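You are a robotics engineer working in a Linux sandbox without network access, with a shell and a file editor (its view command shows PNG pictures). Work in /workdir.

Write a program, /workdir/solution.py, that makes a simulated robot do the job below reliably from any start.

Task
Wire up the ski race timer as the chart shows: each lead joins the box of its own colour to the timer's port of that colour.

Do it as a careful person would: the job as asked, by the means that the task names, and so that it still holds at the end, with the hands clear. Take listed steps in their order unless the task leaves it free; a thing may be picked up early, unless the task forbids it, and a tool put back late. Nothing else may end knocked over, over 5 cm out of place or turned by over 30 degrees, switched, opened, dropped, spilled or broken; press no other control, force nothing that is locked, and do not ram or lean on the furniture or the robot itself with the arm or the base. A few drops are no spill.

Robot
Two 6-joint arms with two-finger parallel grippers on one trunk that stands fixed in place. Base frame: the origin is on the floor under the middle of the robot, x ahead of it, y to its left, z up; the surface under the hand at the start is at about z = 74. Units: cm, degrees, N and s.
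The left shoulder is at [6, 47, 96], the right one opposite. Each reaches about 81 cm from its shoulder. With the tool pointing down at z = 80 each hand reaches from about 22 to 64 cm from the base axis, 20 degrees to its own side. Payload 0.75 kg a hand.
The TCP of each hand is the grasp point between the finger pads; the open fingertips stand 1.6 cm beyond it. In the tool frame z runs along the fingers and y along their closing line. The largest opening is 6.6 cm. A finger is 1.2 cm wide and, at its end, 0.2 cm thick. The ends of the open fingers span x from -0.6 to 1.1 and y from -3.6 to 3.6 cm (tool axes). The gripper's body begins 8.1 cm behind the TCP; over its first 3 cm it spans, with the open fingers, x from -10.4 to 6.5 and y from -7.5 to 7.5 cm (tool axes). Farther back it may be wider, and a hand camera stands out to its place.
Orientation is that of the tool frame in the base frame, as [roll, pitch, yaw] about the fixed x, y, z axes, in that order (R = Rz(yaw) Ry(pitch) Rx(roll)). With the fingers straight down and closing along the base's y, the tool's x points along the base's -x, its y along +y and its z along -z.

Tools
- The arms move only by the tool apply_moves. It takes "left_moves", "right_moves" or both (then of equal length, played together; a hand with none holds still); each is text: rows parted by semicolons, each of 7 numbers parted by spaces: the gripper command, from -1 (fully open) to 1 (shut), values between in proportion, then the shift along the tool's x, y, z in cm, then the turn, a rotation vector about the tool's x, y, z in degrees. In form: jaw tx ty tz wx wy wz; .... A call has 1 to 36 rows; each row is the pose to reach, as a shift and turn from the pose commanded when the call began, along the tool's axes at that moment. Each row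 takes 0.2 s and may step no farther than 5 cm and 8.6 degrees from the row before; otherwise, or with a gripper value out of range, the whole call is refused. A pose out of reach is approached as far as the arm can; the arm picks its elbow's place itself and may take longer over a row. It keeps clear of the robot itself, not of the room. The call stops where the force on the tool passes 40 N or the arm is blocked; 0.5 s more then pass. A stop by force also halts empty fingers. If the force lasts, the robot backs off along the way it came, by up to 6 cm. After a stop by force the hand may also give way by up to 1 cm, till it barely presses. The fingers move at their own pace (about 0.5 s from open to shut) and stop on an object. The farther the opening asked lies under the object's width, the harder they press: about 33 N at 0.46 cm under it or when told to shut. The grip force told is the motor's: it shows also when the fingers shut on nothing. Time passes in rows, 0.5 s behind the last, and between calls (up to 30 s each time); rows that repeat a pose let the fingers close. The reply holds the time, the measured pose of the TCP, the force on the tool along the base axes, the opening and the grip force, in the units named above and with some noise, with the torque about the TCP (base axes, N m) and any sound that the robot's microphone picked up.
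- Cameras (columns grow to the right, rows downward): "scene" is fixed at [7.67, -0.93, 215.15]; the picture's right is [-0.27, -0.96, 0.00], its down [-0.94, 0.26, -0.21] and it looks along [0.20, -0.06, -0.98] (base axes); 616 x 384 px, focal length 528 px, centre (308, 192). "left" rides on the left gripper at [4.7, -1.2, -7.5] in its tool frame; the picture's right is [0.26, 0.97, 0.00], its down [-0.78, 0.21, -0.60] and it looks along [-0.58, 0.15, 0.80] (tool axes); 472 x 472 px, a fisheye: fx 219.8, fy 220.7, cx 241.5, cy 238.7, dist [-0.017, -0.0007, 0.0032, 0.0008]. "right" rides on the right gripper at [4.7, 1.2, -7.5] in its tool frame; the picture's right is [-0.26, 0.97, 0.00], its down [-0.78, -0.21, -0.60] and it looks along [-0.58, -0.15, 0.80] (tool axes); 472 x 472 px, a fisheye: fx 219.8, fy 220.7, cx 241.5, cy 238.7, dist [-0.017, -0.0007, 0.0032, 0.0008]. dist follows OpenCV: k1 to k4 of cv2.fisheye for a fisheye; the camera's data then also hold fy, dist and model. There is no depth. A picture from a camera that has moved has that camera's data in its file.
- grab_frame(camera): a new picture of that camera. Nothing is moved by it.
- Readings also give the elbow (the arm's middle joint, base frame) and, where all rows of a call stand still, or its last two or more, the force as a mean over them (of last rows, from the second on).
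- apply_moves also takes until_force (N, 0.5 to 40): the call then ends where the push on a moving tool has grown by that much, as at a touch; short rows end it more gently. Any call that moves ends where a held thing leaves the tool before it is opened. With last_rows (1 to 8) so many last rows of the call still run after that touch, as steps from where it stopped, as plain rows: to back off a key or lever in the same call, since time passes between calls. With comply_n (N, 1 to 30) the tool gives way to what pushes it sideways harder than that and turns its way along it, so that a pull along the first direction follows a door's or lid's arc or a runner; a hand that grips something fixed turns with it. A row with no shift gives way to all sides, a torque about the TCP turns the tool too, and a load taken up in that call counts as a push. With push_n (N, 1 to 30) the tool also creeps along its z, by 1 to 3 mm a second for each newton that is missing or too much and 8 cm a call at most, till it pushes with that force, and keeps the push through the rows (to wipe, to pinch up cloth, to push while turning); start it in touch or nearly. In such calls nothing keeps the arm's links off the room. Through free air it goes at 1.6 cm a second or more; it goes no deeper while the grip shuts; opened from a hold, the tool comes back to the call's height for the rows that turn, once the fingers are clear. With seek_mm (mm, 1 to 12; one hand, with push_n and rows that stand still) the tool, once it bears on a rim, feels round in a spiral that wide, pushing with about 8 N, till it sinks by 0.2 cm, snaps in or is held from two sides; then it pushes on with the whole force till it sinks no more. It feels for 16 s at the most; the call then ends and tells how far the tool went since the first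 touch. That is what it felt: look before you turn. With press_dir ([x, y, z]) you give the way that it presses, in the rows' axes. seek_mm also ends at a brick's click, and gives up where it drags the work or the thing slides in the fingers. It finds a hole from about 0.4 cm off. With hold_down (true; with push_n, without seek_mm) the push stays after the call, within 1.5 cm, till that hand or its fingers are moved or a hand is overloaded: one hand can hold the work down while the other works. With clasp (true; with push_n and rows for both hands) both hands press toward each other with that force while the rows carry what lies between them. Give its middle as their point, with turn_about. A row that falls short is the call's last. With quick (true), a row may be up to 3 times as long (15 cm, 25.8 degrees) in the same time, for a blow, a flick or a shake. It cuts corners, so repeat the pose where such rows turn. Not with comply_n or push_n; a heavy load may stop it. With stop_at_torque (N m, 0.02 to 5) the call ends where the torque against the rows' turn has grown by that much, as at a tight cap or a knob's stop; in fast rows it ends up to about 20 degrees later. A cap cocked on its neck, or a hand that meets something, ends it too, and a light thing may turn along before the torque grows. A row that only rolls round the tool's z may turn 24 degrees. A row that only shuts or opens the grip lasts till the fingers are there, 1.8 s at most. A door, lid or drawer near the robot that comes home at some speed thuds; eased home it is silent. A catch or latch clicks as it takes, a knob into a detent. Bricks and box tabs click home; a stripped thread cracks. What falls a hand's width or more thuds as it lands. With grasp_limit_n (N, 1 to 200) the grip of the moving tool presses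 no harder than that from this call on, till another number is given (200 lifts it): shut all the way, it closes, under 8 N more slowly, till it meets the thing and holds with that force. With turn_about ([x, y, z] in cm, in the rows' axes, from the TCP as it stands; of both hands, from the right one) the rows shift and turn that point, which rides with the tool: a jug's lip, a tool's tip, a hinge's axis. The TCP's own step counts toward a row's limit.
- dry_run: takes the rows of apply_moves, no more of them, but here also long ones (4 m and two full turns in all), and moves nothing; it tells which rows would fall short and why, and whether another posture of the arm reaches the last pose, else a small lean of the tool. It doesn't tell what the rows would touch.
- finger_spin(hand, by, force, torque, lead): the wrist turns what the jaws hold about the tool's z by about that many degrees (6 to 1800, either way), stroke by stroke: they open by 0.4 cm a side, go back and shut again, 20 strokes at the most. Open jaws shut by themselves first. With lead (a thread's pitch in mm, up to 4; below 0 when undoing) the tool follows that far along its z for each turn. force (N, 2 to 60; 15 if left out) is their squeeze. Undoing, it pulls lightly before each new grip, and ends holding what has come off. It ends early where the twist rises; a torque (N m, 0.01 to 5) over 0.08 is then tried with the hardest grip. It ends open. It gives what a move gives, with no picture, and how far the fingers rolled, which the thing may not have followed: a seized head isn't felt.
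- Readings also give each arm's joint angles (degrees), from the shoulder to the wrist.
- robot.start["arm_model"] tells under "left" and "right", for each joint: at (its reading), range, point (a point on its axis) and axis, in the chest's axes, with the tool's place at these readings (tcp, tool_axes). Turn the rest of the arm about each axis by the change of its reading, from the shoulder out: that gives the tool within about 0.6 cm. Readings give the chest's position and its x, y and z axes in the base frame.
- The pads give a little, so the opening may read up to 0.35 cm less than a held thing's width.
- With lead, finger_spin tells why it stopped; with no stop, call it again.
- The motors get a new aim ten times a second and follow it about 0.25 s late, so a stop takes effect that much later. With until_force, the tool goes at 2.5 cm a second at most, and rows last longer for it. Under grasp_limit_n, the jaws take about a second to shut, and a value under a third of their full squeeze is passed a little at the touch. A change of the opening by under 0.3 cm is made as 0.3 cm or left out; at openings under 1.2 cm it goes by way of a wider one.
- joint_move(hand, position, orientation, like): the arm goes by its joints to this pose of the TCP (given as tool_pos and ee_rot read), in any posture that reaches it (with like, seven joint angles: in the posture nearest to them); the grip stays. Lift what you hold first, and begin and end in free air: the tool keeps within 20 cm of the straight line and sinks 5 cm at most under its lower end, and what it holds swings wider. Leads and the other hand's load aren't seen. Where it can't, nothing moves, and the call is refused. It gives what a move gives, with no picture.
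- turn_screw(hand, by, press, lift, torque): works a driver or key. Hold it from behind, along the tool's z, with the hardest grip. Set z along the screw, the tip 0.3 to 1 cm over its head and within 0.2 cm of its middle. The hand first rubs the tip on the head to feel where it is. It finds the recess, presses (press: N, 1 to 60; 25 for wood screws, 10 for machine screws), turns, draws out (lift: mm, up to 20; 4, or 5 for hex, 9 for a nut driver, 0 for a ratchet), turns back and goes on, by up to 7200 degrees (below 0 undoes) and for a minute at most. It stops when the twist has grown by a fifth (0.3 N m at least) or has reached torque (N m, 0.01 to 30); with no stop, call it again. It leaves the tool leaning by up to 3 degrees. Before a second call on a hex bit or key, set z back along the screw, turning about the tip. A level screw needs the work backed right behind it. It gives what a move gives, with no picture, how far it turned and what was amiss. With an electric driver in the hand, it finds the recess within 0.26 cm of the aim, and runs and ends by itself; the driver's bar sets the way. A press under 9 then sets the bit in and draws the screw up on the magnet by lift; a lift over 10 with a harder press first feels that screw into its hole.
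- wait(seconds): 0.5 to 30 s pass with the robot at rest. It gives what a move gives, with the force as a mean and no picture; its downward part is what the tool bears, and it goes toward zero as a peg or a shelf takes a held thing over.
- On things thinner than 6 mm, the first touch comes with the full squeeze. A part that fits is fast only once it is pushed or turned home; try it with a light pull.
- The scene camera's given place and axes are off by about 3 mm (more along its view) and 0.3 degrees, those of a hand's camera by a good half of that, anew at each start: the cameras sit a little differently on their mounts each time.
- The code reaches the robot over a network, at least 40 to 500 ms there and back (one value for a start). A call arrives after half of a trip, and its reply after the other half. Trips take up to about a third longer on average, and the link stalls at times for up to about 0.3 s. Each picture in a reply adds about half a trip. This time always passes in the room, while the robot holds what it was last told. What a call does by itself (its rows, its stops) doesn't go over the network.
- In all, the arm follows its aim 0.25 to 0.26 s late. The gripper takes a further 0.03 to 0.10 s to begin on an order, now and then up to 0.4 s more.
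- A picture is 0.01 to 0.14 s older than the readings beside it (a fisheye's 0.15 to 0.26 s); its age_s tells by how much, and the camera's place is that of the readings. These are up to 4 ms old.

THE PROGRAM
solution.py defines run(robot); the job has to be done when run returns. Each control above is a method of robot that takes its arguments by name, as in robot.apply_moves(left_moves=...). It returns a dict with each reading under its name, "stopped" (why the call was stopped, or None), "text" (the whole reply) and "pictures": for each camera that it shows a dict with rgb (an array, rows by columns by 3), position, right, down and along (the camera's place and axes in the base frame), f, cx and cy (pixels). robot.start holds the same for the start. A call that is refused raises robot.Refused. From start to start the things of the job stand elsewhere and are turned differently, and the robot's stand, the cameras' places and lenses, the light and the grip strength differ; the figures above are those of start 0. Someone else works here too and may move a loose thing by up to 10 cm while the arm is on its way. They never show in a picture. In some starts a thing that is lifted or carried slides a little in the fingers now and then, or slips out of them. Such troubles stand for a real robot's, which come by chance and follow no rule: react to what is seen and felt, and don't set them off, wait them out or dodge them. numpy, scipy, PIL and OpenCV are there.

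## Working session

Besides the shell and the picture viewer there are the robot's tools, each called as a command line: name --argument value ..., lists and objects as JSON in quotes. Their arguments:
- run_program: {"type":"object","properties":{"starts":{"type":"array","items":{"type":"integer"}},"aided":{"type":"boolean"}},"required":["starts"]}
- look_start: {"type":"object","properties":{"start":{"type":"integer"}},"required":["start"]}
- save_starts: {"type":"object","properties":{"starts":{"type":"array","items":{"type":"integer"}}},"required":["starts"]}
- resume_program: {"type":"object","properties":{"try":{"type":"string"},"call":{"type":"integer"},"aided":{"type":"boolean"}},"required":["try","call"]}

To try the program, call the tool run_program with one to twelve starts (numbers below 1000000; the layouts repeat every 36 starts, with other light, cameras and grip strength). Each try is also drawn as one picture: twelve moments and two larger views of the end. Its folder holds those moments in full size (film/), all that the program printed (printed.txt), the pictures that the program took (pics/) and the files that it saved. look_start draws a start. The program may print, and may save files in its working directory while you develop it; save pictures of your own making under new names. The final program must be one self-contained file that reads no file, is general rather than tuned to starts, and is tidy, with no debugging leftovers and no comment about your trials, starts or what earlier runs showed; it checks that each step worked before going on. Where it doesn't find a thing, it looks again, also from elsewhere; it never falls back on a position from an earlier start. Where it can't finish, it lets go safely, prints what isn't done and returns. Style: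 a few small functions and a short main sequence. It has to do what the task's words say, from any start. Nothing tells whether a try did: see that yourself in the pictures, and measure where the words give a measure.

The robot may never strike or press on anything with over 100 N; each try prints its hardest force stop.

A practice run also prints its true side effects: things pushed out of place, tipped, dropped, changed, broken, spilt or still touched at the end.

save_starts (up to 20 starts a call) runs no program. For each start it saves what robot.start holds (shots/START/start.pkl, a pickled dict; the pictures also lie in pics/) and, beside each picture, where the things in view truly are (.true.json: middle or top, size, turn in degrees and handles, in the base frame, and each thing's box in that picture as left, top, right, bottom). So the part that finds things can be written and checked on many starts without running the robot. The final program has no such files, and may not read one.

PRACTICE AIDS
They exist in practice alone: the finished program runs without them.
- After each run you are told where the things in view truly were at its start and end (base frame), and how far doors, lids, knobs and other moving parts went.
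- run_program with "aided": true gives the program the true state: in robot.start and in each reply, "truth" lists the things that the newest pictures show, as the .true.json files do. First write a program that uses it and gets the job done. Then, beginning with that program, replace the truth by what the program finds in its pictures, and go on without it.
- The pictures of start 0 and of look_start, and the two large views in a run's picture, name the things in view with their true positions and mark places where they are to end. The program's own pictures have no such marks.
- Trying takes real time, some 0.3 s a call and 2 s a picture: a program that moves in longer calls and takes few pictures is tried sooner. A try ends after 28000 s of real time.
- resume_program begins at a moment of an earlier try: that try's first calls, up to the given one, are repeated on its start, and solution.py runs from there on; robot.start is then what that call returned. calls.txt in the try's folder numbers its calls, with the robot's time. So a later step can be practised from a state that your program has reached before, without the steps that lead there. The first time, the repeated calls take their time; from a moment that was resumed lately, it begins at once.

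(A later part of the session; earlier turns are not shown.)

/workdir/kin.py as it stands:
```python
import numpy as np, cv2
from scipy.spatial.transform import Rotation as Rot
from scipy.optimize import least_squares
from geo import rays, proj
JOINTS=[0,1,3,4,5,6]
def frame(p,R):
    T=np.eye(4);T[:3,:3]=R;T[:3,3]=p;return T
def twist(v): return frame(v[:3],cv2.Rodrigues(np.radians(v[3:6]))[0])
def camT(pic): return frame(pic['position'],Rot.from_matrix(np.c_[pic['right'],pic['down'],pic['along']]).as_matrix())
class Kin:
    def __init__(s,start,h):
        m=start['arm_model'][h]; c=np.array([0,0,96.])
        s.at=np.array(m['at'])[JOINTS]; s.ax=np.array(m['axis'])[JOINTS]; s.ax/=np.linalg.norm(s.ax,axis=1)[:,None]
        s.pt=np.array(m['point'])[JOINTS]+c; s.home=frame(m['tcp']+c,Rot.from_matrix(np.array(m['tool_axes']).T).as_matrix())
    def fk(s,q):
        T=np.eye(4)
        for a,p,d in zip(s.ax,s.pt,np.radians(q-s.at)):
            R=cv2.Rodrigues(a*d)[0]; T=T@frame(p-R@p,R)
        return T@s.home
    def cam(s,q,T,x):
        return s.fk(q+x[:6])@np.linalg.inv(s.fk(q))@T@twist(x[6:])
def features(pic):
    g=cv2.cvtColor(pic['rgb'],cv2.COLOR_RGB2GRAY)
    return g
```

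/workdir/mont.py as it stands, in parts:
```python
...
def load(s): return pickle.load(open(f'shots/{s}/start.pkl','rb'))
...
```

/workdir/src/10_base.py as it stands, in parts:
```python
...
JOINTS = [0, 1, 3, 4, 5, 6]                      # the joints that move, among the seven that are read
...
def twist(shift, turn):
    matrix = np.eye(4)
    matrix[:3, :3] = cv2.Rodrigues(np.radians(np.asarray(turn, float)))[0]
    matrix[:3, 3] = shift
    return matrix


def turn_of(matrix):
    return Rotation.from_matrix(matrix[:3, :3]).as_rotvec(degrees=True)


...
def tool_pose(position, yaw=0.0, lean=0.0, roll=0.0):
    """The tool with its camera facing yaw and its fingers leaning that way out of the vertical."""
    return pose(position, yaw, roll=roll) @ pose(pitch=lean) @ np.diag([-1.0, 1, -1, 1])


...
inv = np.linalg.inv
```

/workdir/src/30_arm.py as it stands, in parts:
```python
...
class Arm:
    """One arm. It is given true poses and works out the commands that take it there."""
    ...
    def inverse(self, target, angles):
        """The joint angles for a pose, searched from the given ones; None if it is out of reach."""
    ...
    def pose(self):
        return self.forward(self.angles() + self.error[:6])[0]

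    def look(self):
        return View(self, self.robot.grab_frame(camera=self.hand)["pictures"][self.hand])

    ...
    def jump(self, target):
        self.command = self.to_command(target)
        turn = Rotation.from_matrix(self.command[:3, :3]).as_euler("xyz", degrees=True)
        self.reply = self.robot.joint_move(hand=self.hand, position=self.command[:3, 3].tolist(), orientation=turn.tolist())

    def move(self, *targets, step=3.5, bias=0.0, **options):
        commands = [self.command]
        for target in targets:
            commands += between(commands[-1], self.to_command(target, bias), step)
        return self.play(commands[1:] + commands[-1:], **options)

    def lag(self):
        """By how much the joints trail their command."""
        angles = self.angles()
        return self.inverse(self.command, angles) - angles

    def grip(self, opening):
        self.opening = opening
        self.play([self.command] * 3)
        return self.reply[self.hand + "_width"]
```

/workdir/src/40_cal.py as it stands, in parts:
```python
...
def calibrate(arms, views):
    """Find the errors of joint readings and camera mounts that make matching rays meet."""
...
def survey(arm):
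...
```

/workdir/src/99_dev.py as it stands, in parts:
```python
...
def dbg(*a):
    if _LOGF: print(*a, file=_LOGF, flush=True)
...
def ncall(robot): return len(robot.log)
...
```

```bash
cd /workdir && ls && cat build.sh && for f in src/*.py; do echo "=== $f"; cat $f; done
```

```text
build.sh
caltest.py
exp1.py
face.py
fitkin.py
geo.py
kin.py
layout.py
m2.py
m3.py
mont.py
ortho.py
pics
runs
sceneortho.py
sfm.py
shots
show.py
solution.py
src
start0
tri.py
v
#!/bin/bash
# build.sh main-file [replay-run call]
cd /workdir
{ cat src/[1-8]*.py "$1"; if [ -n "$2" ]; then echo "_REPLAY=('/workdir/runs/$2',$3)"; else echo "_REPLAY=None"; fi; cat src/99_dev.py; } > solution.py
python3 -c "import solution"
=== src/10_base.py
"""Wire up the ski race timer: each lead joins the box of its colour to the timer's port of that colour.

Lengths are in cm, angles in degrees, poses are 4 x 4 matrices in the base frame. A plug's pose has its
origin in the middle of the coloured body and its x axis along the pin; a socket's x axis points into it.
"""
import itertools

import cv2
import numpy as np
from scipy.ndimage import map_coordinates
from scipy.optimize import minimize
from scipy.spatial.transform import Rotation

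TABLE = 74.0
COLOURS = ("green", "red", "yellow", "blue")
JOINTS = [0, 1, 3, 4, 5, 6]                      # the joints that move, among the seven that are read
OPEN = 6.6                                       # the widest opening of the fingers


class Trouble(Exception):
    """A step did not work."""


# ---------------------------------------------------------------- geometry

def pose(position=(0, 0, 0), yaw=0.0, pitch=0.0, roll=0.0):
    """A pose whose x axis is turned left by yaw and up by pitch, and rolled about itself."""
    matrix = np.eye(4)
    matrix[:3, :3] = Rotation.from_euler("ZYX", [yaw, -pitch, roll], degrees=True).as_matrix()
    matrix[:3, 3] = position
    return matrix


def twist(shift, turn):
    matrix = np.eye(4)
    matrix[:3, :3] = cv2.Rodrigues(np.radians(np.asarray(turn, float)))[0]
    matrix[:3, 3] = shift
    return matrix


def turn_of(matrix):
    return Rotation.from_matrix(matrix[:3, :3]).as_rotvec(degrees=True)


def yaw_of(matrix):
    return np.degrees(np.arctan2(matrix[1, 0], matrix[0, 0]))


def apply(matrix, points):
    return np.asarray(points) @ matrix[:3, :3].T + matrix[:3, 3]


def tool_pose(position, yaw=0.0, lean=0.0, roll=0.0):
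    """The tool with its camera facing yaw and its fingers leaning that way out of the vertical."""
    return pose(position, yaw, roll=roll) @ pose(pitch=lean) @ np.diag([-1.0, 1, -1, 1])


def between(start, end, step, turn_step=7.0):
    """Poses on the straight way from start to end, without the start."""
    shift, turn = end[:3, 3] - start[:3, 3], turn_of(inv(start) @ end)
    count = int(max(np.linalg.norm(shift) / step, np.linalg.norm(turn) / turn_step)) + 1
    return [pose(shift * k / count) @ start @ twist((0, 0, 0), turn * k / count) for k in range(1, count + 1)]


inv = np.linalg.inv

=== src/20_view.py

# ---------------------------------------------------------------- pictures

class View:
    """A hand camera's picture, with the posture it was taken in."""

    def __init__(self, arm, picture):
        self.arm, self.data, self.rgb, self.angles = arm, picture, picture["rgb"], arm.angles()
        self.read = np.eye(4)
        self.read[:3, :3] = Rotation.from_matrix(np.c_[picture["right"], picture["down"], picture["along"]]).as_matrix()
        self.read[:3, 3] = picture["position"]
        self.centre = np.array([picture["cx"], picture["cy"]])
        self.focal = np.array([picture["f"], picture["fy"]])
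        self.pose = self.corrected(arm.error)

    def corrected(self, error):
        """The camera's pose, given the errors of the joints' readings and of the camera's mount."""
        change = self.arm.forward(self.angles + error[:6])[0] @ inv(self.arm.forward(self.angles)[0])
        return change @ self.read @ twist(error[6:9], error[9:])

    def bend(self, angle):
        return np.polyval([*self.data["dist"][::-1], 1], angle ** 2)

    def pixels(self, points):
        local = apply(inv(self.pose), points)
        radius = np.hypot(local[..., 0], local[..., 1]) + 1e-9
        angle = np.arctan2(radius, local[..., 2])
        return self.centre + self.focal * local[..., :2] * (angle * self.bend(angle) / radius)[..., None]

    def rays(self, pixels):
        """Directions in the camera's own axes."""
        flat = (pixels - self.centre) / self.focal
        angle = radius = np.linalg.norm(flat, axis=-1) + 1e-9
        for _ in range(6):
            angle = radius / self.bend(angle)
        return np.concatenate([flat * (np.sin(angle) / radius)[..., None], np.cos(angle)[..., None]], -1)

    def sample(self, image, points):
        """What an image of this view holds at a grid of points in the room."""
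        return cv2.remap(image, self.pixels(points).astype(np.float32), None, cv2.INTER_LINEAR)

=== src/30_arm.py

# ---------------------------------------------------------------- the arms

class Arm:
    """One arm. It is given true poses and works out the commands that take it there."""

    def __init__(self, robot, hand):
        model, chest = robot.start["arm_model"][hand], np.array(robot.start["chest position"])
        self.robot, self.hand, self.reply = robot, hand, robot.start
        self.side = 1 if hand == "left" else -1
        self.zero, self.limits = np.array(model["at"])[JOINTS], np.array(model["range"])[JOINTS]
        self.points, self.axes = np.array(model["point"])[JOINTS] + chest, np.array(model["axis"])[JOINTS]
        self.axes /= np.linalg.norm(self.axes, axis=1, keepdims=True)
        self.rest = twist(model["tcp"] + chest, turn_of(np.array(model["tool_axes"]).T))
        self.error = np.zeros(12)                # of the six joints' readings, then of the camera's mount
        self.command = None                      # the pose last commanded, None where it is not known
        self.opening = OPEN

    def forward(self, angles):
        """The tool's pose at these joint angles, and its Jacobian."""
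        matrix, axes, points = np.eye(4), [], []
        for axis, point, angle in zip(self.axes, self.points, angles - self.zero):
            axes.append(matrix[:3, :3] @ axis)
            points.append(apply(matrix, point))
            turn = twist((0, 0, 0), axis * angle)
            turn[:3, 3] = point - apply(turn, point)
            matrix = matrix @ turn
        matrix = matrix @ self.rest
        return matrix, np.r_[np.cross(axes, matrix[:3, 3] - points).T, np.transpose(axes)]

    def inverse(self, target, angles):
        """The joint angles for a pose, searched from the given ones; None if it is out of reach."""
        for _ in range(40):
            matrix, jacobian = self.forward(angles)
            miss = np.r_[target[:3, 3] - matrix[:3, 3], np.radians(turn_of(target @ matrix.T))]
            step = np.degrees(np.linalg.solve(jacobian, miss))
            angles = angles + step / max(1, abs(step).max() / 25)
            if abs(step).max() < 0.02:
                return angles
        return None

    def angles(self):
        read = twist(self.reply[self.hand + "_tool_pos"], Rotation.from_euler(
            "xyz", self.reply[self.hand + "_ee_rot"], degrees=True).as_rotvec(degrees=True))
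        coarse = np.array(self.reply[self.hand + "_joint angles"])[JOINTS]
        fine = self.inverse(read, coarse)
        return coarse if fine is None or abs(fine - coarse).max() > 2 else fine

    def pose(self):
        return self.forward(self.angles() + self.error[:6])[0]

    def look(self):
        return View(self, self.robot.grab_frame(camera=self.hand)["pictures"][self.hand])

    def play(self, commands, **options):
        """Send commanded poses as rows, and tell whether they all ran."""
        for first in range(0, len(commands), 36):
            steps = [inv(self.command) @ command for command in commands[first:first + 36]]
            rows = [(1 - 2 * self.opening / OPEN, *step[:3, 3], *turn_of(step)) for step in steps]
            text = ";".join(" ".join(f"{value:.4f}" for value in row) for row in rows)
            self.reply = self.robot.apply_moves(**{self.hand + "_moves": text}, **options)
            self.command = self.command @ steps[-1]
            if self.reply["stopped"]:
                return False
        return True

    def to_command(self, target, bias=0.0):
        angles = self.inverse(target, self.angles() + self.error[:6])
        if angles is None:
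            raise Trouble("a pose is out of reach")
        return self.forward(angles - self.error[:6] + bias)[0]

    def jump(self, target):
        self.command = self.to_command(target)
        turn = Rotation.from_matrix(self.command[:3, :3]).as_euler("xyz", degrees=True)
        self.reply = self.robot.joint_move(hand=self.hand, position=self.command[:3, 3].tolist(), orientation=turn.tolist())

    def move(self, *targets, step=3.5, bias=0.0, **options):
        commands = [self.command]
        for target in targets:
            commands += between(commands[-1], self.to_command(target, bias), step)
        return self.play(commands[1:] + commands[-1:], **options)

    def lag(self):
        """By how much the joints trail their command."""
        angles = self.angles()
        return self.inverse(self.command, angles) - angles

    def grip(self, opening):
        self.opening = opening
        self.play([self.command] * 3)
        return self.reply[self.hand + "_width"]

=== src/40_cal.py

# ---------------------------------------------------------------- calibration

def matches(views):
    """Rays to the same details of the room in pairs of views: indices i, j and rays a, b."""
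    sift, found, pairs = cv2.SIFT_create(1200, contrastThreshold=0.012), [], []
    for view in views:
        points, codes = sift.detectAndCompute(cv2.cvtColor(view.rgb, cv2.COLOR_RGB2GRAY), view.arm.unhidden)
        found.append((view.rays(np.array([p.pt for p in points]) - 0.25), np.sqrt(codes / codes.sum(1, keepdims=True))))
    for i, j in itertools.combinations(range(len(views)), 2):
        likeness = found[i][1] @ found[j][1].T
        best, (second, first) = likeness.argmax(1), np.partition(likeness, -2, 1)[:, -2:].T
        sure = np.nonzero((likeness.argmax(0)[best] == np.arange(len(best))) & (1 - first < 0.55 * (1 - second)))[0]
        if len(sure) >= 15:
            pairs += [(i, j, found[i][0][k], found[j][0][best[k]]) for k in sure[:150]]
    return [np.array(column) for column in zip(*pairs)]


def calibrate(arms, views):
    """Find the errors of joint readings and camera mounts that make matching rays meet."""
    i, j, a, b = matches(views)

    def misses(errors):
        cameras = np.array([view.corrected(errors.reshape(2, 12)[arms.index(view.arm)]) for view in views])
        ray_a, ray_b = np.einsum("nij,nj->ni", cameras[i, :3, :3], a), np.einsum("nij,nj->ni", cameras[j, :3, :3], b)
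        base = cameras[i, :3, 3] - cameras[j, :3, 3]
        normal_a, normal_b = np.cross(base, ray_a), np.cross(base, ray_b)
        return views[0].focal[0] * (normal_a * ray_b).sum(1) / np.sqrt((normal_a ** 2 + normal_b ** 2).sum(1) + 1e-6)

    errors, spread = np.zeros(24), np.tile([1.2, 0.6, 0.6, 2, 2, 2] + [0.2] * 6, 2)
    for tolerance in (15, 15, 10, 6, 4, 2, 1, 1, 0.6, 0.6, 0.6, 0.6):
        miss = misses(errors)
        weight = 1 / np.hypot(1, miss / tolerance) / max(tolerance, 1)
        slope = np.array([(misses(errors + 1e-4 * unit) - miss) / 1e-4 * weight for unit in np.eye(24)])
        errors -= np.linalg.solve(slope @ slope.T + np.diag(spread ** -2.0), slope @ (miss * weight) + errors / spread ** 2)
    for arm, error in zip(arms, errors.reshape(2, 12)):
        arm.error = error
    for view in views:
        view.pose = view.corrected(view.arm.error)
    return np.mean(abs(miss) < 1)


SURVEY = (  # x, y, z, yaw, lean and roll of the left hand; the right one mirrors them
    (36, 20, 99, 0, 0, 0), (36, 18, 94, -80, 25, 0), (37, 14, 92, -45, 35, 12), (38, 8, 92, -10, 30, -12),
    (34, 4, 88, 0, 30, 0), (33, 14, 88, 15, 25, 15), (35, 24, 88, -20, 30, -10), (33, 33, 90, 10, 10, 0),
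    (36, 38, 94, -35, 25, 10), (34, 30, 100, -15, 15, 0))


def survey(arm):
    views = []
    for x, y, z, yaw, lean, roll in SURVEY:
        target = tool_pose((x, arm.side * y, z), arm.side * yaw, lean, arm.side * roll)
        arm.move(target)
        views.append(arm.look())
    brightness = np.percentile([cv2.GaussianBlur(view.rgb, (0, 0), 1.5).max(2) for view in views], 80, axis=0)
    arm.unhidden = cv2.erode((brightness > 0.5 * np.percentile(brightness, 85)).astype(np.uint8), np.ones((9, 9)))
    return views

=== src/99_dev.py

# ======== development wrapper
import pickle as _pk, time as _time, os as _os, traceback as _tb
np.set_printoptions(precision=2, suppress=True, linewidth=200)
_LOGF = None
def dbg(*a):
    if _LOGF: print(*a, file=_LOGF, flush=True)
class _Spy:
    def __init__(s, robot, replay=None):
        s.r = robot; s.Refused = robot.Refused; s.log = []; s.replay = replay
        s.start = replay[0] if replay else robot.start
    def __getattr__(s, name):
        def call(**kw):
            n = len(s.log)
            if s.replay and n < len(s.replay[1]):
                nm, k0, r = s.replay[1][n]
                if nm != name: dbg('REPLAY MISMATCH', n, nm, name)
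            else:
                try: r = getattr(s.r, name)(**kw)
                except s.Refused as e:
                    dbg('REFUSED', name, e); s.log.append((name, kw, e)); raise
            s.log.append((name, kw, r))
            if isinstance(r, Exception): raise r
            if r.get('stopped'): dbg('  call', n + 1, name, 'stopped:', r['stopped'])
            return r
        return call
def ncall(robot): return len(robot.log)
_run = run
def run(robot):
    global _LOGF
    _LOGF = open('dbg.txt', 'w')
    replay = None
    if _REPLAY:
        st, lg = _pk.load(open(_REPLAY[0] + '/log.pkl', 'rb')); replay = (st, lg[:_REPLAY[1]])
    spy = _Spy(robot, replay); t = _time.time()
    try: _run(spy)
    except Exception:
        dbg(_tb.format_exc()); raise
    finally:
        dbg('real time', round(_time.time() - t), 'calls', len(spy.log))
        _pk.dump((spy.start, [(a, b, str(c) if isinstance(c, Exception) else c) for a, b, c in spy.log]), open('log.pkl', 'wb'))
```

```bash
cd /workdir && cat exp1.py && cat show.py && cat ortho.py && cat face.py && cat mont.py
```

```text
def run(robot):
    arms=[Arm(robot,'left'),Arm(robot,'right')]
    park=lambda a: tool_pose((30,a.side*35,102),0,5)
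    for a in arms: a.jump(park(a))
    views=[]
    for a in arms:
        views+=survey(a); a.move(park(a))
    dbg('cal',calibrate(arms,views),arms[0].error,arms[1].error, 'call',ncall(robot))
    dbg(_os.path.exists('/workdir/runs'),_os.getcwd())
    a=arms[0]
    for lean in (0,30):
        T=lambda z: tool_pose((41,35,z),-20,lean)
        a.move(T(80)); a.grip(3)
        a.move(T(78)); b=a.lag()
        for z in np.arange(77,74.4,-.3):
            a.move(T(z),bias=b); dbg(lean,round(z,2),a.pose()[:3,3],a.reply['left_contact_force'],a.lag())
        a.move(T(84))
    dbg('call',ncall(robot))
    plug=pose((41.0,1.6+0.65,74.75),-88)
    G=lambda dz: plug@pose((0.0,0,dz))@tool_pose((0,0,0),0,30)
    a.move(tool_pose((38,20,86),-50,30),G(7)); a.look()
    a.move(G(4)); b=a.lag(); a.look()
    a.move(G(2),bias=b); b=a.lag(); a.look()
    a.move(G(0.9),bias=b); dbg('at',(inv(plug)@a.pose())[:3,3]); a.look()
    dbg('width',a.grip(0)); dbg('at',(inv(plug)@a.pose())[:3,3]); a.look()
    a.move(G(6)); a.look()
    a.move(tool_pose((40,8,81),0,30),step=2); a.look()
    dbg('call',ncall(robot), a.reply['text'])
import sys, cv2, numpy as np
# show.py out scale cols rot files...
out,sc,cols,rot=sys.argv[1],float(sys.argv[2]),int(sys.argv[3]),int(sys.argv[4])
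ims=[]
for f in sys.argv[5:]:
    im=cv2.imread(f)
    if rot and 'scene' not in f: im=im[::-1,::-1].copy()
    im=cv2.resize(im,None,fx=sc,fy=sc,interpolation=cv2.INTER_CUBIC)
    cv2.putText(im,f.split('/')[-1][:-4],(5,20),0,.6,(0,255,255),2)
    ims.append(im)
H=max(i.shape[0] for i in ims);W=max(i.shape[1] for i in ims)
ims=[np.pad(i,((0,H-i.shape[0]),(0,W-i.shape[1]),(0,0))) for i in ims]
while len(ims)%cols: ims.append(ims[0]*0)
cv2.imwrite(out,np.vstack([np.hstack(ims[i:i+cols]) for i in range(0,len(ims),cols)]))
import sys,pickle
from kin import *
def loadrun(run):
    start,LOG=pickle.load(open(run+'/log.pkl','rb'))
    LOG=[l for l in LOG if l[0]!='scene']
    K={h:Kin(start,h) for h in ('left','right')};x=pickle.load(open(run+'/cal.pkl','rb'))
    return [(K[l[0]].cam(np.array(l[1][l[0]+'_joint angles'])[JOINTS],camT(l[2]['pictures'][l[0]]),x[:12] if l[0]=='left' else x[12:]),l[2]['pictures'][l[0]],l[0]) for l in LOG]
def sample(T,pic,P):
    uv=proj(pic,(P-T[:3,3])@T[:3,:3]).astype(np.float32)
    return cv2.remap(pic['rgb'],uv[...,0],uv[...,1],cv2.INTER_CUBIC),uv
def masks(V):
    return {h:cv2.erode((np.percentile([cv2.GaussianBlur(v[1]['rgb'],(0,0),1.5).max(2) for v in V if v[2]==h],85,axis=0)>95).astype(np.uint8),np.ones((7,7))) for h in ('left','right')}
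def mosaic(V,P,M,n=7,normal=None):
    S=[];W=[]
    for T,pic,h in V:
        im,uv=sample(T,pic,P);ok=cv2.remap(M[h],uv[...,0],uv[...,1],cv2.INTER_NEAREST)
        d=T[:3,3]-P;L=np.linalg.norm(d,axis=-1)
        S.append(im);W.append(ok*np.maximum(d@normal,0)/L**2)
    S=np.array(S);W=np.array(W);k=np.argsort(-W,0)[:n]
    return np.median(np.take_along_axis(S,k[...,None],0),0).astype(np.uint8)
if __name__=='__main__':
    V=loadrun(sys.argv[1]);M=masks(V)
    ims=[]
    for z in (74,74.75):
        x,y=np.meshgrid(np.arange(66,20,-.06),np.arange(50,-50,-.06),indexing='ij')
        ims.append(mosaic(V[::2],np.stack([x,y,x*0+z],-1),M,5,np.array([0,0,1.])))
    cv2.imwrite('v/a.png',np.vstack(ims)[...,::-1])
from ortho import *
V=loadrun(sys.argv[1]);M=masks(V)
x0,yaw=float(sys.argv[2]),np.radians(float(sys.argv[3]))
n=np.array([np.cos(yaw),np.sin(yaw),0]);l=np.array([-n[1],n[0],0])
ims=[]
for a,b in ((45,10),(15,-20),(-12,-47)):
    z,y=np.meshgrid(np.arange(92,73,-.025),np.arange(a,b,-.025),indexing='ij')
    P=np.array([x0,0,0])+y[...,None]*l+z[...,None]*np.array([0,0,1])
    cen=P[400,700]
    Vs=sorted(V,key=lambda v:np.linalg.norm(v[0][:3,3]-cen))[:16]
    im=mosaic(Vs,P,M,5,-n)
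    for zz in range(74,92): cv2.line(im,(0,int((92-zz)*40)),(12,int((92-zz)*40)),(255,255,0),1);cv2.putText(im,str(zz),(14,int((92-zz)*40)+4),0,.4,(255,255,0))
    for yy in range(b,a): cv2.line(im,(int((a-yy)*40),748),(int((a-yy)*40),760),(255,255,0),1);cv2.putText(im,str(yy),(int((a-yy)*40)-10,745),0,.4,(255,255,0))
    ims.append(im[100:])
cv2.imwrite('v/a.png',np.vstack(ims)[...,::-1])
import pickle, numpy as np, cv2, sys
def load(s): return pickle.load(open(f'shots/{s}/start.pkl','rb'))
if __name__=='__main__':
    for k in range(0,36,6):
        ims=[]
        for s in range(k,k+6):
            im=load(s)['pictures']['scene']['rgb'].copy()
            im=cv2.resize(im,None,fx=1.4,fy=1.4,interpolation=cv2.INTER_CUBIC)
            cv2.putText(im,str(s),(5,25),0,1,(255,255,0),2)
            ims.append(im)
        m=np.vstack([np.hstack(ims[i:i+2]) for i in (0,2,4)])
        cv2.imwrite(f'v/m{k}.png',m[...,::-1])
```

```bash
cd /workdir && sed -i 's/turn_of(target @ matrix.T)/turn_of(target @ inv(matrix))/' src/30_arm.py && ls runs && python3 -c "
import pickle
st,lg=pickle.load(open('runs/007_start2/log.pkl','rb'))
n=0
for i,(nm,kw,r) in enumerate(lg):
    if isinstance(r,dict) and r.get('stopped'):
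        print(i,nm,r['text']); n+=1
        if n>1: break
print(lg[0][2]['text']); print(lg[2][2]['text']); print(lg[3][2]['text']); print(lg[2][2].keys()); print(st['arm_model'])
"; cat shots/2/pics/*scene.true.json | head -c 2500; cat runs/007_start2/calls.txt | head -8
```

```text
002_start1
004_start2
005_start2
005_start5
006_start2
007_start2
65 apply_moves time_s: 92.9
left_tool_pos: [40.76, 34.52, 76.1]
left_ee_rot: [171.6, 15.8, 142.0]
left_contact_force: [-6.2, -0.3, 11.6]
left_torque: [-0.28, 0.29, -0.06]
left_width: 3.03
left_grip_force: 1.3
left_joint angles: [21.8, 22.1, 0.0, 129.8, -19.4, 11.3, 3.4]
left_elbow: [21.58, 40.78, 121.59]
right_tool_pos: [29.91, -35.07, 101.3]
right_ee_rot: [-162.7, 26.6, -178.0]
right_contact_force: [-0.2, 0.9, 0.1]
right_torque: [0.02, -0.04, 0.0]
right_width: 6.6
right_grip_force: 0.1
right_joint angles: [49.2, -22.2, 0.0, 127.0, -32.5, 73.2, 60.2]
right_elbow: [2.19, -51.42, 125.99]
left joints allow a turn about the tool's z of: [180.0, -170.0]
chest position: [-0.05, -0.0, 95.98]
chest axes: [[1.0, 0.0, 0.0004], [0.0, 1.0, 0.0002], [-0.0004, -0.0002, 1.0]]
stops so far: 1, the hardest at 46 N
stopped in row 2 (left hand): the force on the tool passed its limit at 46 N (the readings are from after the stop); the commanded pose is now the measured one
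time_s: 1.8
left_tool_pos: [30.15, 34.93, 101.43]
left_ee_rot: [-171.3, -1.6, -178.4]
left_contact_force: [6.8, -3.1, 2.7]
left_torque: [0.14, 0.17, -0.08]
left_width: 6.6
left_grip_force: 0.0
left_joint angles: [20.1, -17.4, 0.0, 117.5, 8.9, 78.4, 20.2]
left_elbow: [2.89, 48.11, 126.4]
right_tool_pos: [27.03, -10.4, 106.15]
right_ee_rot: [-179.5, -0.5, -179.9]
right_contact_force: [-2.0, -2.2, -2.7]
right_torque: [0.15, -0.08, 0.01]
right_width: 6.6
right_grip_force: 0.1
right_joint angles: [60.0, 13.0, 0.0, 72.8, 0.2, 94.9, 59.8]
right_elbow: [12.29, -36.09, 123.91]
chest position: [-0.0, 0.01, 96.01]
chest axes: [[1.0, 0.0, 0.0], [0.0, 1.0, 0.0], [0.0, 0.0, 1.0]]
time_s: 5.8
left_tool_pos: [35.78, 20.25, 98.61]
left_ee_rot: [-178.0, -5.2, -179.9]
left_contact_force: [-7.1, 6.3, -3.6]
left_torque: [-0.14, -0.13, 0.03]
left_width: 6.6
left_grip_force: 0.0
left_joint angles: [39.5, 10.9, 0.0, 90.3, 5.0, 81.6, 38.8]
left_elbow: [14.89, 39.67, 124.29]
right_tool_pos: [30.05, -34.98, 101.37]
right_ee_rot: [167.8, -2.3, 177.6]
right_contact_force: [5.7, 2.5, 2.2]
right_torque: [-0.07, 0.16, 0.04]
right_width: 6.6
right_grip_force: 0.0
right_joint angles: [17.4, -18.1, 0.0, 118.6, 12.5, 77.8, 17.5]
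right_elbow: [2.5, -48.11, 126.39]
left joints allow a turn about the tool's z of: [210.0, -130.0]
chest position: [-0.0, 0.01, 96.01]
chest axes: [[1.0, 0.0, 0.0], [0.0, 1.0, 0.0], [0.0, 0.0, 1.0]]
taken
dict_keys(['stopped', 'text', 'time_s', 'left_tool_pos', 'left_ee_rot', 'left_contact_force', 'left_torque', 'left_width', 'left_grip_force', 'left_joint angles', 'left_elbow', 'right_tool_pos', 'right_ee_rot', 'right_contact_force', 'right_torque', 'right_width', 'right_grip_force', 'right_joint angles', 'right_elbow', "left joints allow a turn about the tool's z of", 'chest position', 'chest axes', 'truth', 'pictures'])
{'left': {'at': [50.16, 8.15, 0.01, 69.98, -0.03, 102.52, 50.0], 'range': [[-175.0, 175.0], [-104.0, 70.0], [0.0, 0.0], [2.0, 178.0], [-175.0, 175.0], [-105.0, 126.0], [-175.0, 175.0]], 'point': [[6.0, 47.0, -4.81], [6.0, 47.0, 0.0], [6.0, 47.0, 0.0], [12.5, 39.21, 28.85], [25.04, 24.18, 32.96], [31.31, 16.66, 35.02], [31.24, 16.76, 24.55]], 'axis': [[0.0, 0.0, -1.0], [0.7679, 0.6406, 0.0], [0.0, 0.0, 0.0], [0.7679, 0.6406, 0.0], [-0.6269, 0.7515, -0.2056], [0.7678, 0.6407, 0.0005], [0.0069, -0.0091, 0.9999]], 'slides': [False, False, False, False, False, False, False], 'tcp': [31.18, 16.84, 15.05], 'tool_axes': [[-1.0, 0.0018, 0.0061], [0.0019, 1.0, 0.0091], [-0.0061, 0.0091, -0.9999]]}, 'right': {'at': [60.03, 12.95, 0.0, 72.85, 0.06, 94.91, 59.85], 'range': [[-175.0, 175.0], [-104.0, 70.0], [0.0, 0.0], [2.0, 178.0], [-175.0, 175.0], [-105.0, 126.0], [-175.0, 175.0]], 'point': [[6.0, -47.0, -4.8], [6.0, -47.0, 0.0], [6.0, -47.0, 0.0], [12.26, -36.15, 27.9], [22.22, -18.87, 29.37], [27.2, -10.23, 30.1], [27.13, -10.34, 19.63]], 'axis': [[0.0, 0.0, 1.0], [-0.8663, 0.4995, 0.0], [0.0, 0.0, 0.0], [-0.8663, 0.4995, 0.0], [0.4982, 0.864, 0.0732], [-0.8663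, 0.4995, 0.001], [-0.007, -0.0102, -0.9999]], 'slides': [False, False, False, False, False, False, False], 'tcp': [27.07, -10.43, 10.13], 'tool_axes': [[-1.0, -0.0025, 0.0063], [-0.0026, 0.9999, -0.0102], [-0.0063, -0.0102, -0.9999]]}}
{"time_s": 0.0, "things": [{"name": "green lead", "centre": [42.6, -25.6, 74.4], "corners": [[37.9, -13.4, 74.7], [41.9, -36.4, 74.7], [47.8, -34.8, 74.2], [42.5, -12.0, 74.7]], "top_z": 74.7, "box": [416, 282, 532, 345]}, {"name": "green jack plug", "centre": [37.0, -10.2, 74.7], "size": [1.5, 1.5, 7.0], "yaw": 16.0, "tilt": 90, "foot_top_z": [73.9, 75.6], "box": [378, 284, 416, 299]}, {"name": "green jack plug", "centre": [41.6, -8.8, 74.7], "size": [1.5, 1.5, 7.0], "yaw": 17.0, "tilt": 90, "foot_top_z": [74.0, 75.5], "box": [388, 271, 425, 285]}, {"name": "red lead", "centre": [38.2, 18.3, 74.3], "corners": [[36.5, 30.2, 74.2], [36.1, 4.7, 74.7], [40.9, 4.9, 74.7], [39.9, 30.0, 74.2]], "top_z": 74.7, "box": [249, 215, 346, 261]}, {"name": "red jack plug", "centre": [36.2, 1.4, 74.7], "size": [1.5, 1.5, 7.0], "yaw": -178.0, "tilt": 90, "foot_top_z": [74.0, 75.5], "box": [329, 259, 359, 275]}, {"name": "red jack plug", "centre": [41.0, 1.6, 74.7], "size": [1.5, 1.5, 7.0], "yaw": 2.0, "tilt": 90, "foot_top_z": [74.0, 75.5], "box": [346, 250, 375, 265]}, {"name": "yellow lead", "centre": [40.9, -36.5, 74.3], "corners": [[38.3, -23.0, 74.7], [39.6, -48.4, 74.2], [42.9, -48.7, 74.2], [43.0, -22.9, 74.7]], "top_z": 74.7, "box": [467, 307, 532, 349]}, {"name": "yellow jack plug", "centre": [38.2, -19.7, 74.7], "size": [1.5, 1.5, 7.0], "yaw": -179.0, "tilt": 90, "foot_top_z": [73.9, 75.6], "box": [429, 301, 468, 322]}, {"name": "yellow jack plug", "centre": [43.0, -19.6, 74.7], "size": [1.5, 1.5, 7.0], "yaw": -179.0, "tilt": 90, "foot_top_z": [74.0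, 75.5], "box": [444, 290, 483, 310]}, {"name": "blue lead", "centre": [31.2, 24.3, 74.3], "corners": [[26.5, 11.4, 74.7], [31.2, 10.5, 74.7], [34.8, 35.8, 74.2], [31.3, 36.3, 74.2]], "top_z": 74.7, "box": [213, 213, 290, 260]}, {"name": "blue jack plug", "centre": [25.9, 8.2, 74.7], "size": [1.5, 1.5, 7.0], "yaw": -11.0, "tilt": 90, "foot_top_z": [74.0, 75.5]}, {"name": "blue jack plug", "centre": [30.6, 7.3, 74.7], "size": [1.5, 1.5, 7.0], "yaw": -11.0, "tilt": 90, "foot_top_z": [74.0, 75.5], "box": [290, 257, 312, 276]}]}1 1.8 s joint_move
2 3.8 s joint_move
3 5.8 s apply_moves
4 6.1 s grab_frame
5 9.7 s apply_moves
6 10.0 s grab_frame
7 12.2 s apply_moves
8 12.5 s grab_frame
```

```bash
cd /workdir && python3 - <<'E'
import re
s=open('src/30_arm.py').read()
s=s.replace('''    def angles(self):
        read = twist(self.reply[self.hand + "_tool_pos"], Rotation.from_euler(
            "xyz", self.reply[self.hand + "_ee_rot"], degrees=True).as_rotvec(degrees=True))
        coarse = np.array(self.reply[self.hand + "_joint angles"])[JOINTS]
        fine = self.inverse(read, coarse)
''','''    def reading(self):
        turn = Rotation.from_euler("xyz", self.reply[self.hand + "_ee_rot"], degrees=True)
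        return twist(self.reply[self.hand + "_tool_pos"], turn.as_rotvec(degrees=True))

    def angles(self):
        coarse = np.array(self.reply[self.hand + "_joint angles"])[JOINTS]
        fine = self.inverse(self.reading(), coarse)
''')
s=s.replace('''            if self.reply["stopped"]:
                return False''','''            if self.reply["stopped"]:
                self.command = self.reading()
                return False''')
open('src/30_arm.py','w').write(s)
E
cat > exp1.py <<'E'
def run(robot):
    arms=[Arm(robot,'left'),Arm(robot,'right')]
    park=lambda a: tool_pose((30,a.side*35,102),0,5)
    for a in arms: a.jump(park(a))
    views=[]
    for a in arms:
        views+=survey(a); a.move(park(a))
    dbg('cal',calibrate(arms,views),arms[0].error,arms[1].error, 'call',ncall(robot))
    a=arms[0]
    for lean in (0,30):
        T=lambda z: tool_pose((41,35,z),-20,lean)
        a.jump(T(84));a.move(T(80)); a.grip(3)
        a.move(T(78)); b=a.lag()
        for z in np.arange(77,74.7,-.3):
            ok=a.move(T(z),bias=b); dbg(lean,round(z,2),a.pose()[:3,3],turn_of(inv(T(z))@a.pose()),a.reply['left_contact_force'],a.lag())
            if not ok: break
        a.move(T(84))
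    dbg('call',ncall(robot))
    plug=pose((41.0,1.6+0.65,74.75),-88)
    G=lambda dz: plug@pose((0.0,0,dz))@tool_pose((0,0,0),0,30)
    a.jump(tool_pose((38,20,86),-50,30));a.move(G(7)); a.look()
    a.move(G(4)); b=a.lag(); a.look()
    a.move(G(2),bias=b); b=a.lag(); a.look()
    a.move(G(1.1),bias=b); dbg('at',(inv(plug)@a.pose())[:3,3]); a.look()
    dbg('width',a.grip(0)); dbg('at',(inv(plug)@a.pose())[:3,3]); a.look()
    a.move(G(6)); a.look()
    a.move(tool_pose((40,8,81),0,30),step=2); a.look()
    dbg('call',ncall(robot), a.reply['text'])
E
./build.sh exp1.py
```

```text
(no output)
```

run_program --starts '[2]'

```text
start 2: the program ran to its end; ended at 119 s after 85 calls; force stops 1, the hardest at 40 N; side effects: timer red lead b is still touched; picture: runs/008_start2/film.png
truly, at the start (base frame, cm): green lead middle [42.6, -25.6, 74.4]; green jack plug middle [37.0, -10.2, 74.7], turned 16.0 degrees; green jack plug middle [41.6, -8.8, 74.7], turned 17.0 degrees; red lead middle [38.2, 18.3, 74.3]; red jack plug middle [36.2, 1.4, 74.7], turned -178.0 degrees; red jack plug middle [41.0, 1.6, 74.7], turned 2.0 degrees; yellow lead middle [40.9, -36.5, 74.3]; yellow jack plug middle [38.2, -19.7, 74.7], turned -179.0 degrees; yellow jack plug middle [43.0, -19.6, 74.7], turned -179.0 degrees; blue lead middle [31.2, 24.3, 74.3]; blue jack plug middle [25.9, 8.2, 74.7], turned -11.0 degrees; blue jack plug middle [30.6, 7.3, 74.7], turned -11.0 degrees
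truly, at the end (base frame, cm): green lead middle [42.6, -25.6, 74.4]; green jack plug middle [37.0, -10.2, 74.7], turned 16.0 degrees; green jack plug middle [41.6, -8.8, 74.7], turned 17.0 degrees; red lead middle [35.2, 18.1, 75.0]; red jack plug middle [36.2, 1.4, 74.7], turned -178.0 degrees; red jack plug middle [39.9, 8.4, 78.4], turned -35.0 degrees; yellow lead middle [40.9, -36.5, 74.3]; yellow jack plug middle [38.2, -19.7, 74.7], turned -179.0 degrees; yellow jack plug middle [43.0, -19.6, 74.7], turned -179.0 degrees; blue lead middle [31.2, 24.3, 74.3]; blue jack plug middle [25.9, 8.2, 74.7], turned -11.0 degrees; blue jack plug middle [30.6, 7.3, 74.7], turned -11.0 degrees; wiring chart middle [73.1, 6.7, 87.3], turned -92.0 degrees
```

```bash
cd /workdir && cat runs/008_start2/dbg.txt; ls runs/008_start2/pics/*.png | tail -7; python3 show.py v/a.png 1 4 1 $(ls runs/008_start2/pics/*.png | tail -7)
```

```text
cal 0.6250653423941454 [-0.88 -0.44 -0.05  0.89  1.42  0.69  0.01  0.08 -0.13 -0.03  0.09  0.05] [ 1.47 -0.16 -0.34 -2.71 -1.16 -2.08  0.13 -0.07  0.21 -0.01 -0.01 -0.04] call 44
0 77.0 [40.79 35.09 76.91] [ 0.07  0.61 -0.08] [-2.0, 1.2, 3.3] [ 0.05 -0.12 -0.22 -0.06 -0.48 -0.04]
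0 76.7 [40.76 35.09 76.6 ] [0.06 0.61 0.02] [-2.5, 0.1, 3.6] [ 0.04 -0.1  -0.28 -0.05 -0.44  0.03]
0 76.4 [40.76 35.08 76.26] [ 0.05  0.81 -0.08] [-2.1, 1.5, 3.4] [ 0.01 -0.24 -0.12 -0.03 -0.66 -0.11]
0 76.1 [40.77 35.07 75.98] [ 0.05  0.71 -0.09] [-1.8, 1.4, 3.1] [ 0.01 -0.19 -0.17 -0.03 -0.57 -0.13]
0 75.8 [40.79 35.07 75.91] [ 0.04  0.62 -0.29] [-6.4, 3.0, 9.3] [ 0.    0.18 -0.2  -0.03 -0.81 -0.33]
0 75.5 [40.8  35.08 75.89] [-0.06  0.62 -0.39] [-9.5, 4.6, 16.0] [-0.03  0.61 -0.19  0.14 -1.24 -0.6 ]
0 75.2 [40.82 35.08 75.87] [-0.06  0.62 -0.49] [-12.2, 4.2, 25.3] [-0.02  1.03 -0.16  0.14 -1.69 -0.7 ]
0 74.9 [40.85 35.1  75.82] [-0.06  0.52 -0.5 ] [-17.1, 7.2, 34.1] [ 0.03  1.44 -0.21  0.14 -1.96 -0.65]
  call 57 apply_moves stopped: stopped in row 1 (left hand): the force on the tool passed its limit at 40 N (the readings are from after the stop); the commanded pose is now the measured one
30 77.0 [40.92 34.81 81.44] [ 0.18  0.41 -0.1 ] [1.5, 1.9, 3.3] [  -0.5    16.72    1.    130.49   17.37 -131.25]
30 76.7 [40.77 34.83 81.18] [0.19 0.86 0.14] [-2.2, 0.8, 1.9] [  -0.57   17.03    0.89  131.89   17.95 -132.48]
30 76.4 [40.65 34.87 80.82] [0.18 1.36 0.03] [0.2, 2.5, 3.4] [  -0.57   17.08    0.84  131.8    18.66 -132.49]
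30 76.1 [40.64 34.81 80.53] [ 0.09  1.4  -0.2 ] [-0.1, 1.5, 3.7] [  -0.77   17.14    0.78  131.47   19.85 -132.57]
30 75.8 [40.64 34.81 80.53] [ 0.09  1.4  -0.2 ] [-0.2, 1.7, 3.0] [  -0.77   17.8     0.71  131.71   20.45 -132.81]
30 75.5 [40.49 34.77 80.26] [ 0.22  1.87 -0.11] [-1.0, 1.4, 3.3] [  -0.87   18.06    0.64  130.32   20.94 -131.42]
30 75.2 [40.34 34.72 80.2 ] [0.61 2.48 0.11] [-6.2, 1.7, 2.9] [  -0.79   18.74    0.7   128.1    20.65 -128.92]
30 74.9 [40.27 34.69 79.9 ] [ 0.73  2.85 -0.33] [-5.7, 3.4, 3.5] [  -0.81   18.84    0.71  124.85   21.27 -126.12]
call 70
at [0.02 0.13 1.42]
width 1.34
at [0.1  0.22 1.42]
call 85 time_s: 117.9
left_tool_pos: [39.14, 7.78, 79.52]
left_ee_rot: [178.6, 29.3, 176.3]
left_contact_force: [-3.4, 5.7, 0.1]
left_torque: [-0.2, -0.01, -0.09]
left_width: 1.34
left_grip_force: 33.1
left_joint angles: [59.1, 36.8, 0.0, 93.8, -40.0, 40.3, 84.8]
left_elbow: [17.7, 27.51, 116.41]
right_tool_pos: [29.95, -35.13, 101.25]
right_ee_rot: [-179.2, 4.0, -179.9]
right_contact_force: [-0.6, 0.3, 0.7]
right_torque: [-0.05, 0.0, -0.02]
right_width: 6.6
right_grip_force: 0.0
right_joint angles: [28.4, -18.6, 0.0, 118.5, -2.7, 77.1, 28.8]
right_elbow: [2.51, -48.92, 126.31]
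left joints allow a turn about the tool's z of: [260.0, -90.0]
chest position: [0.01, -0.01, 96.01]
chest axes: [[1.0, 0.0, 0.0], [0.0, 1.0, 0.0], [0.0, 0.0, 1.0]]
stops so far: 1, the hardest at 40 N
real time 101 calls 85
runs/008_start2/pics/090_left.png
runs/008_start2/pics/092_left.png
runs/008_start2/pics/094_left.png
runs/008_start2/pics/096_left.png
runs/008_start2/pics/099_left.png
runs/008_start2/pics/101_left.png
runs/008_start2/pics/104_left.png
```

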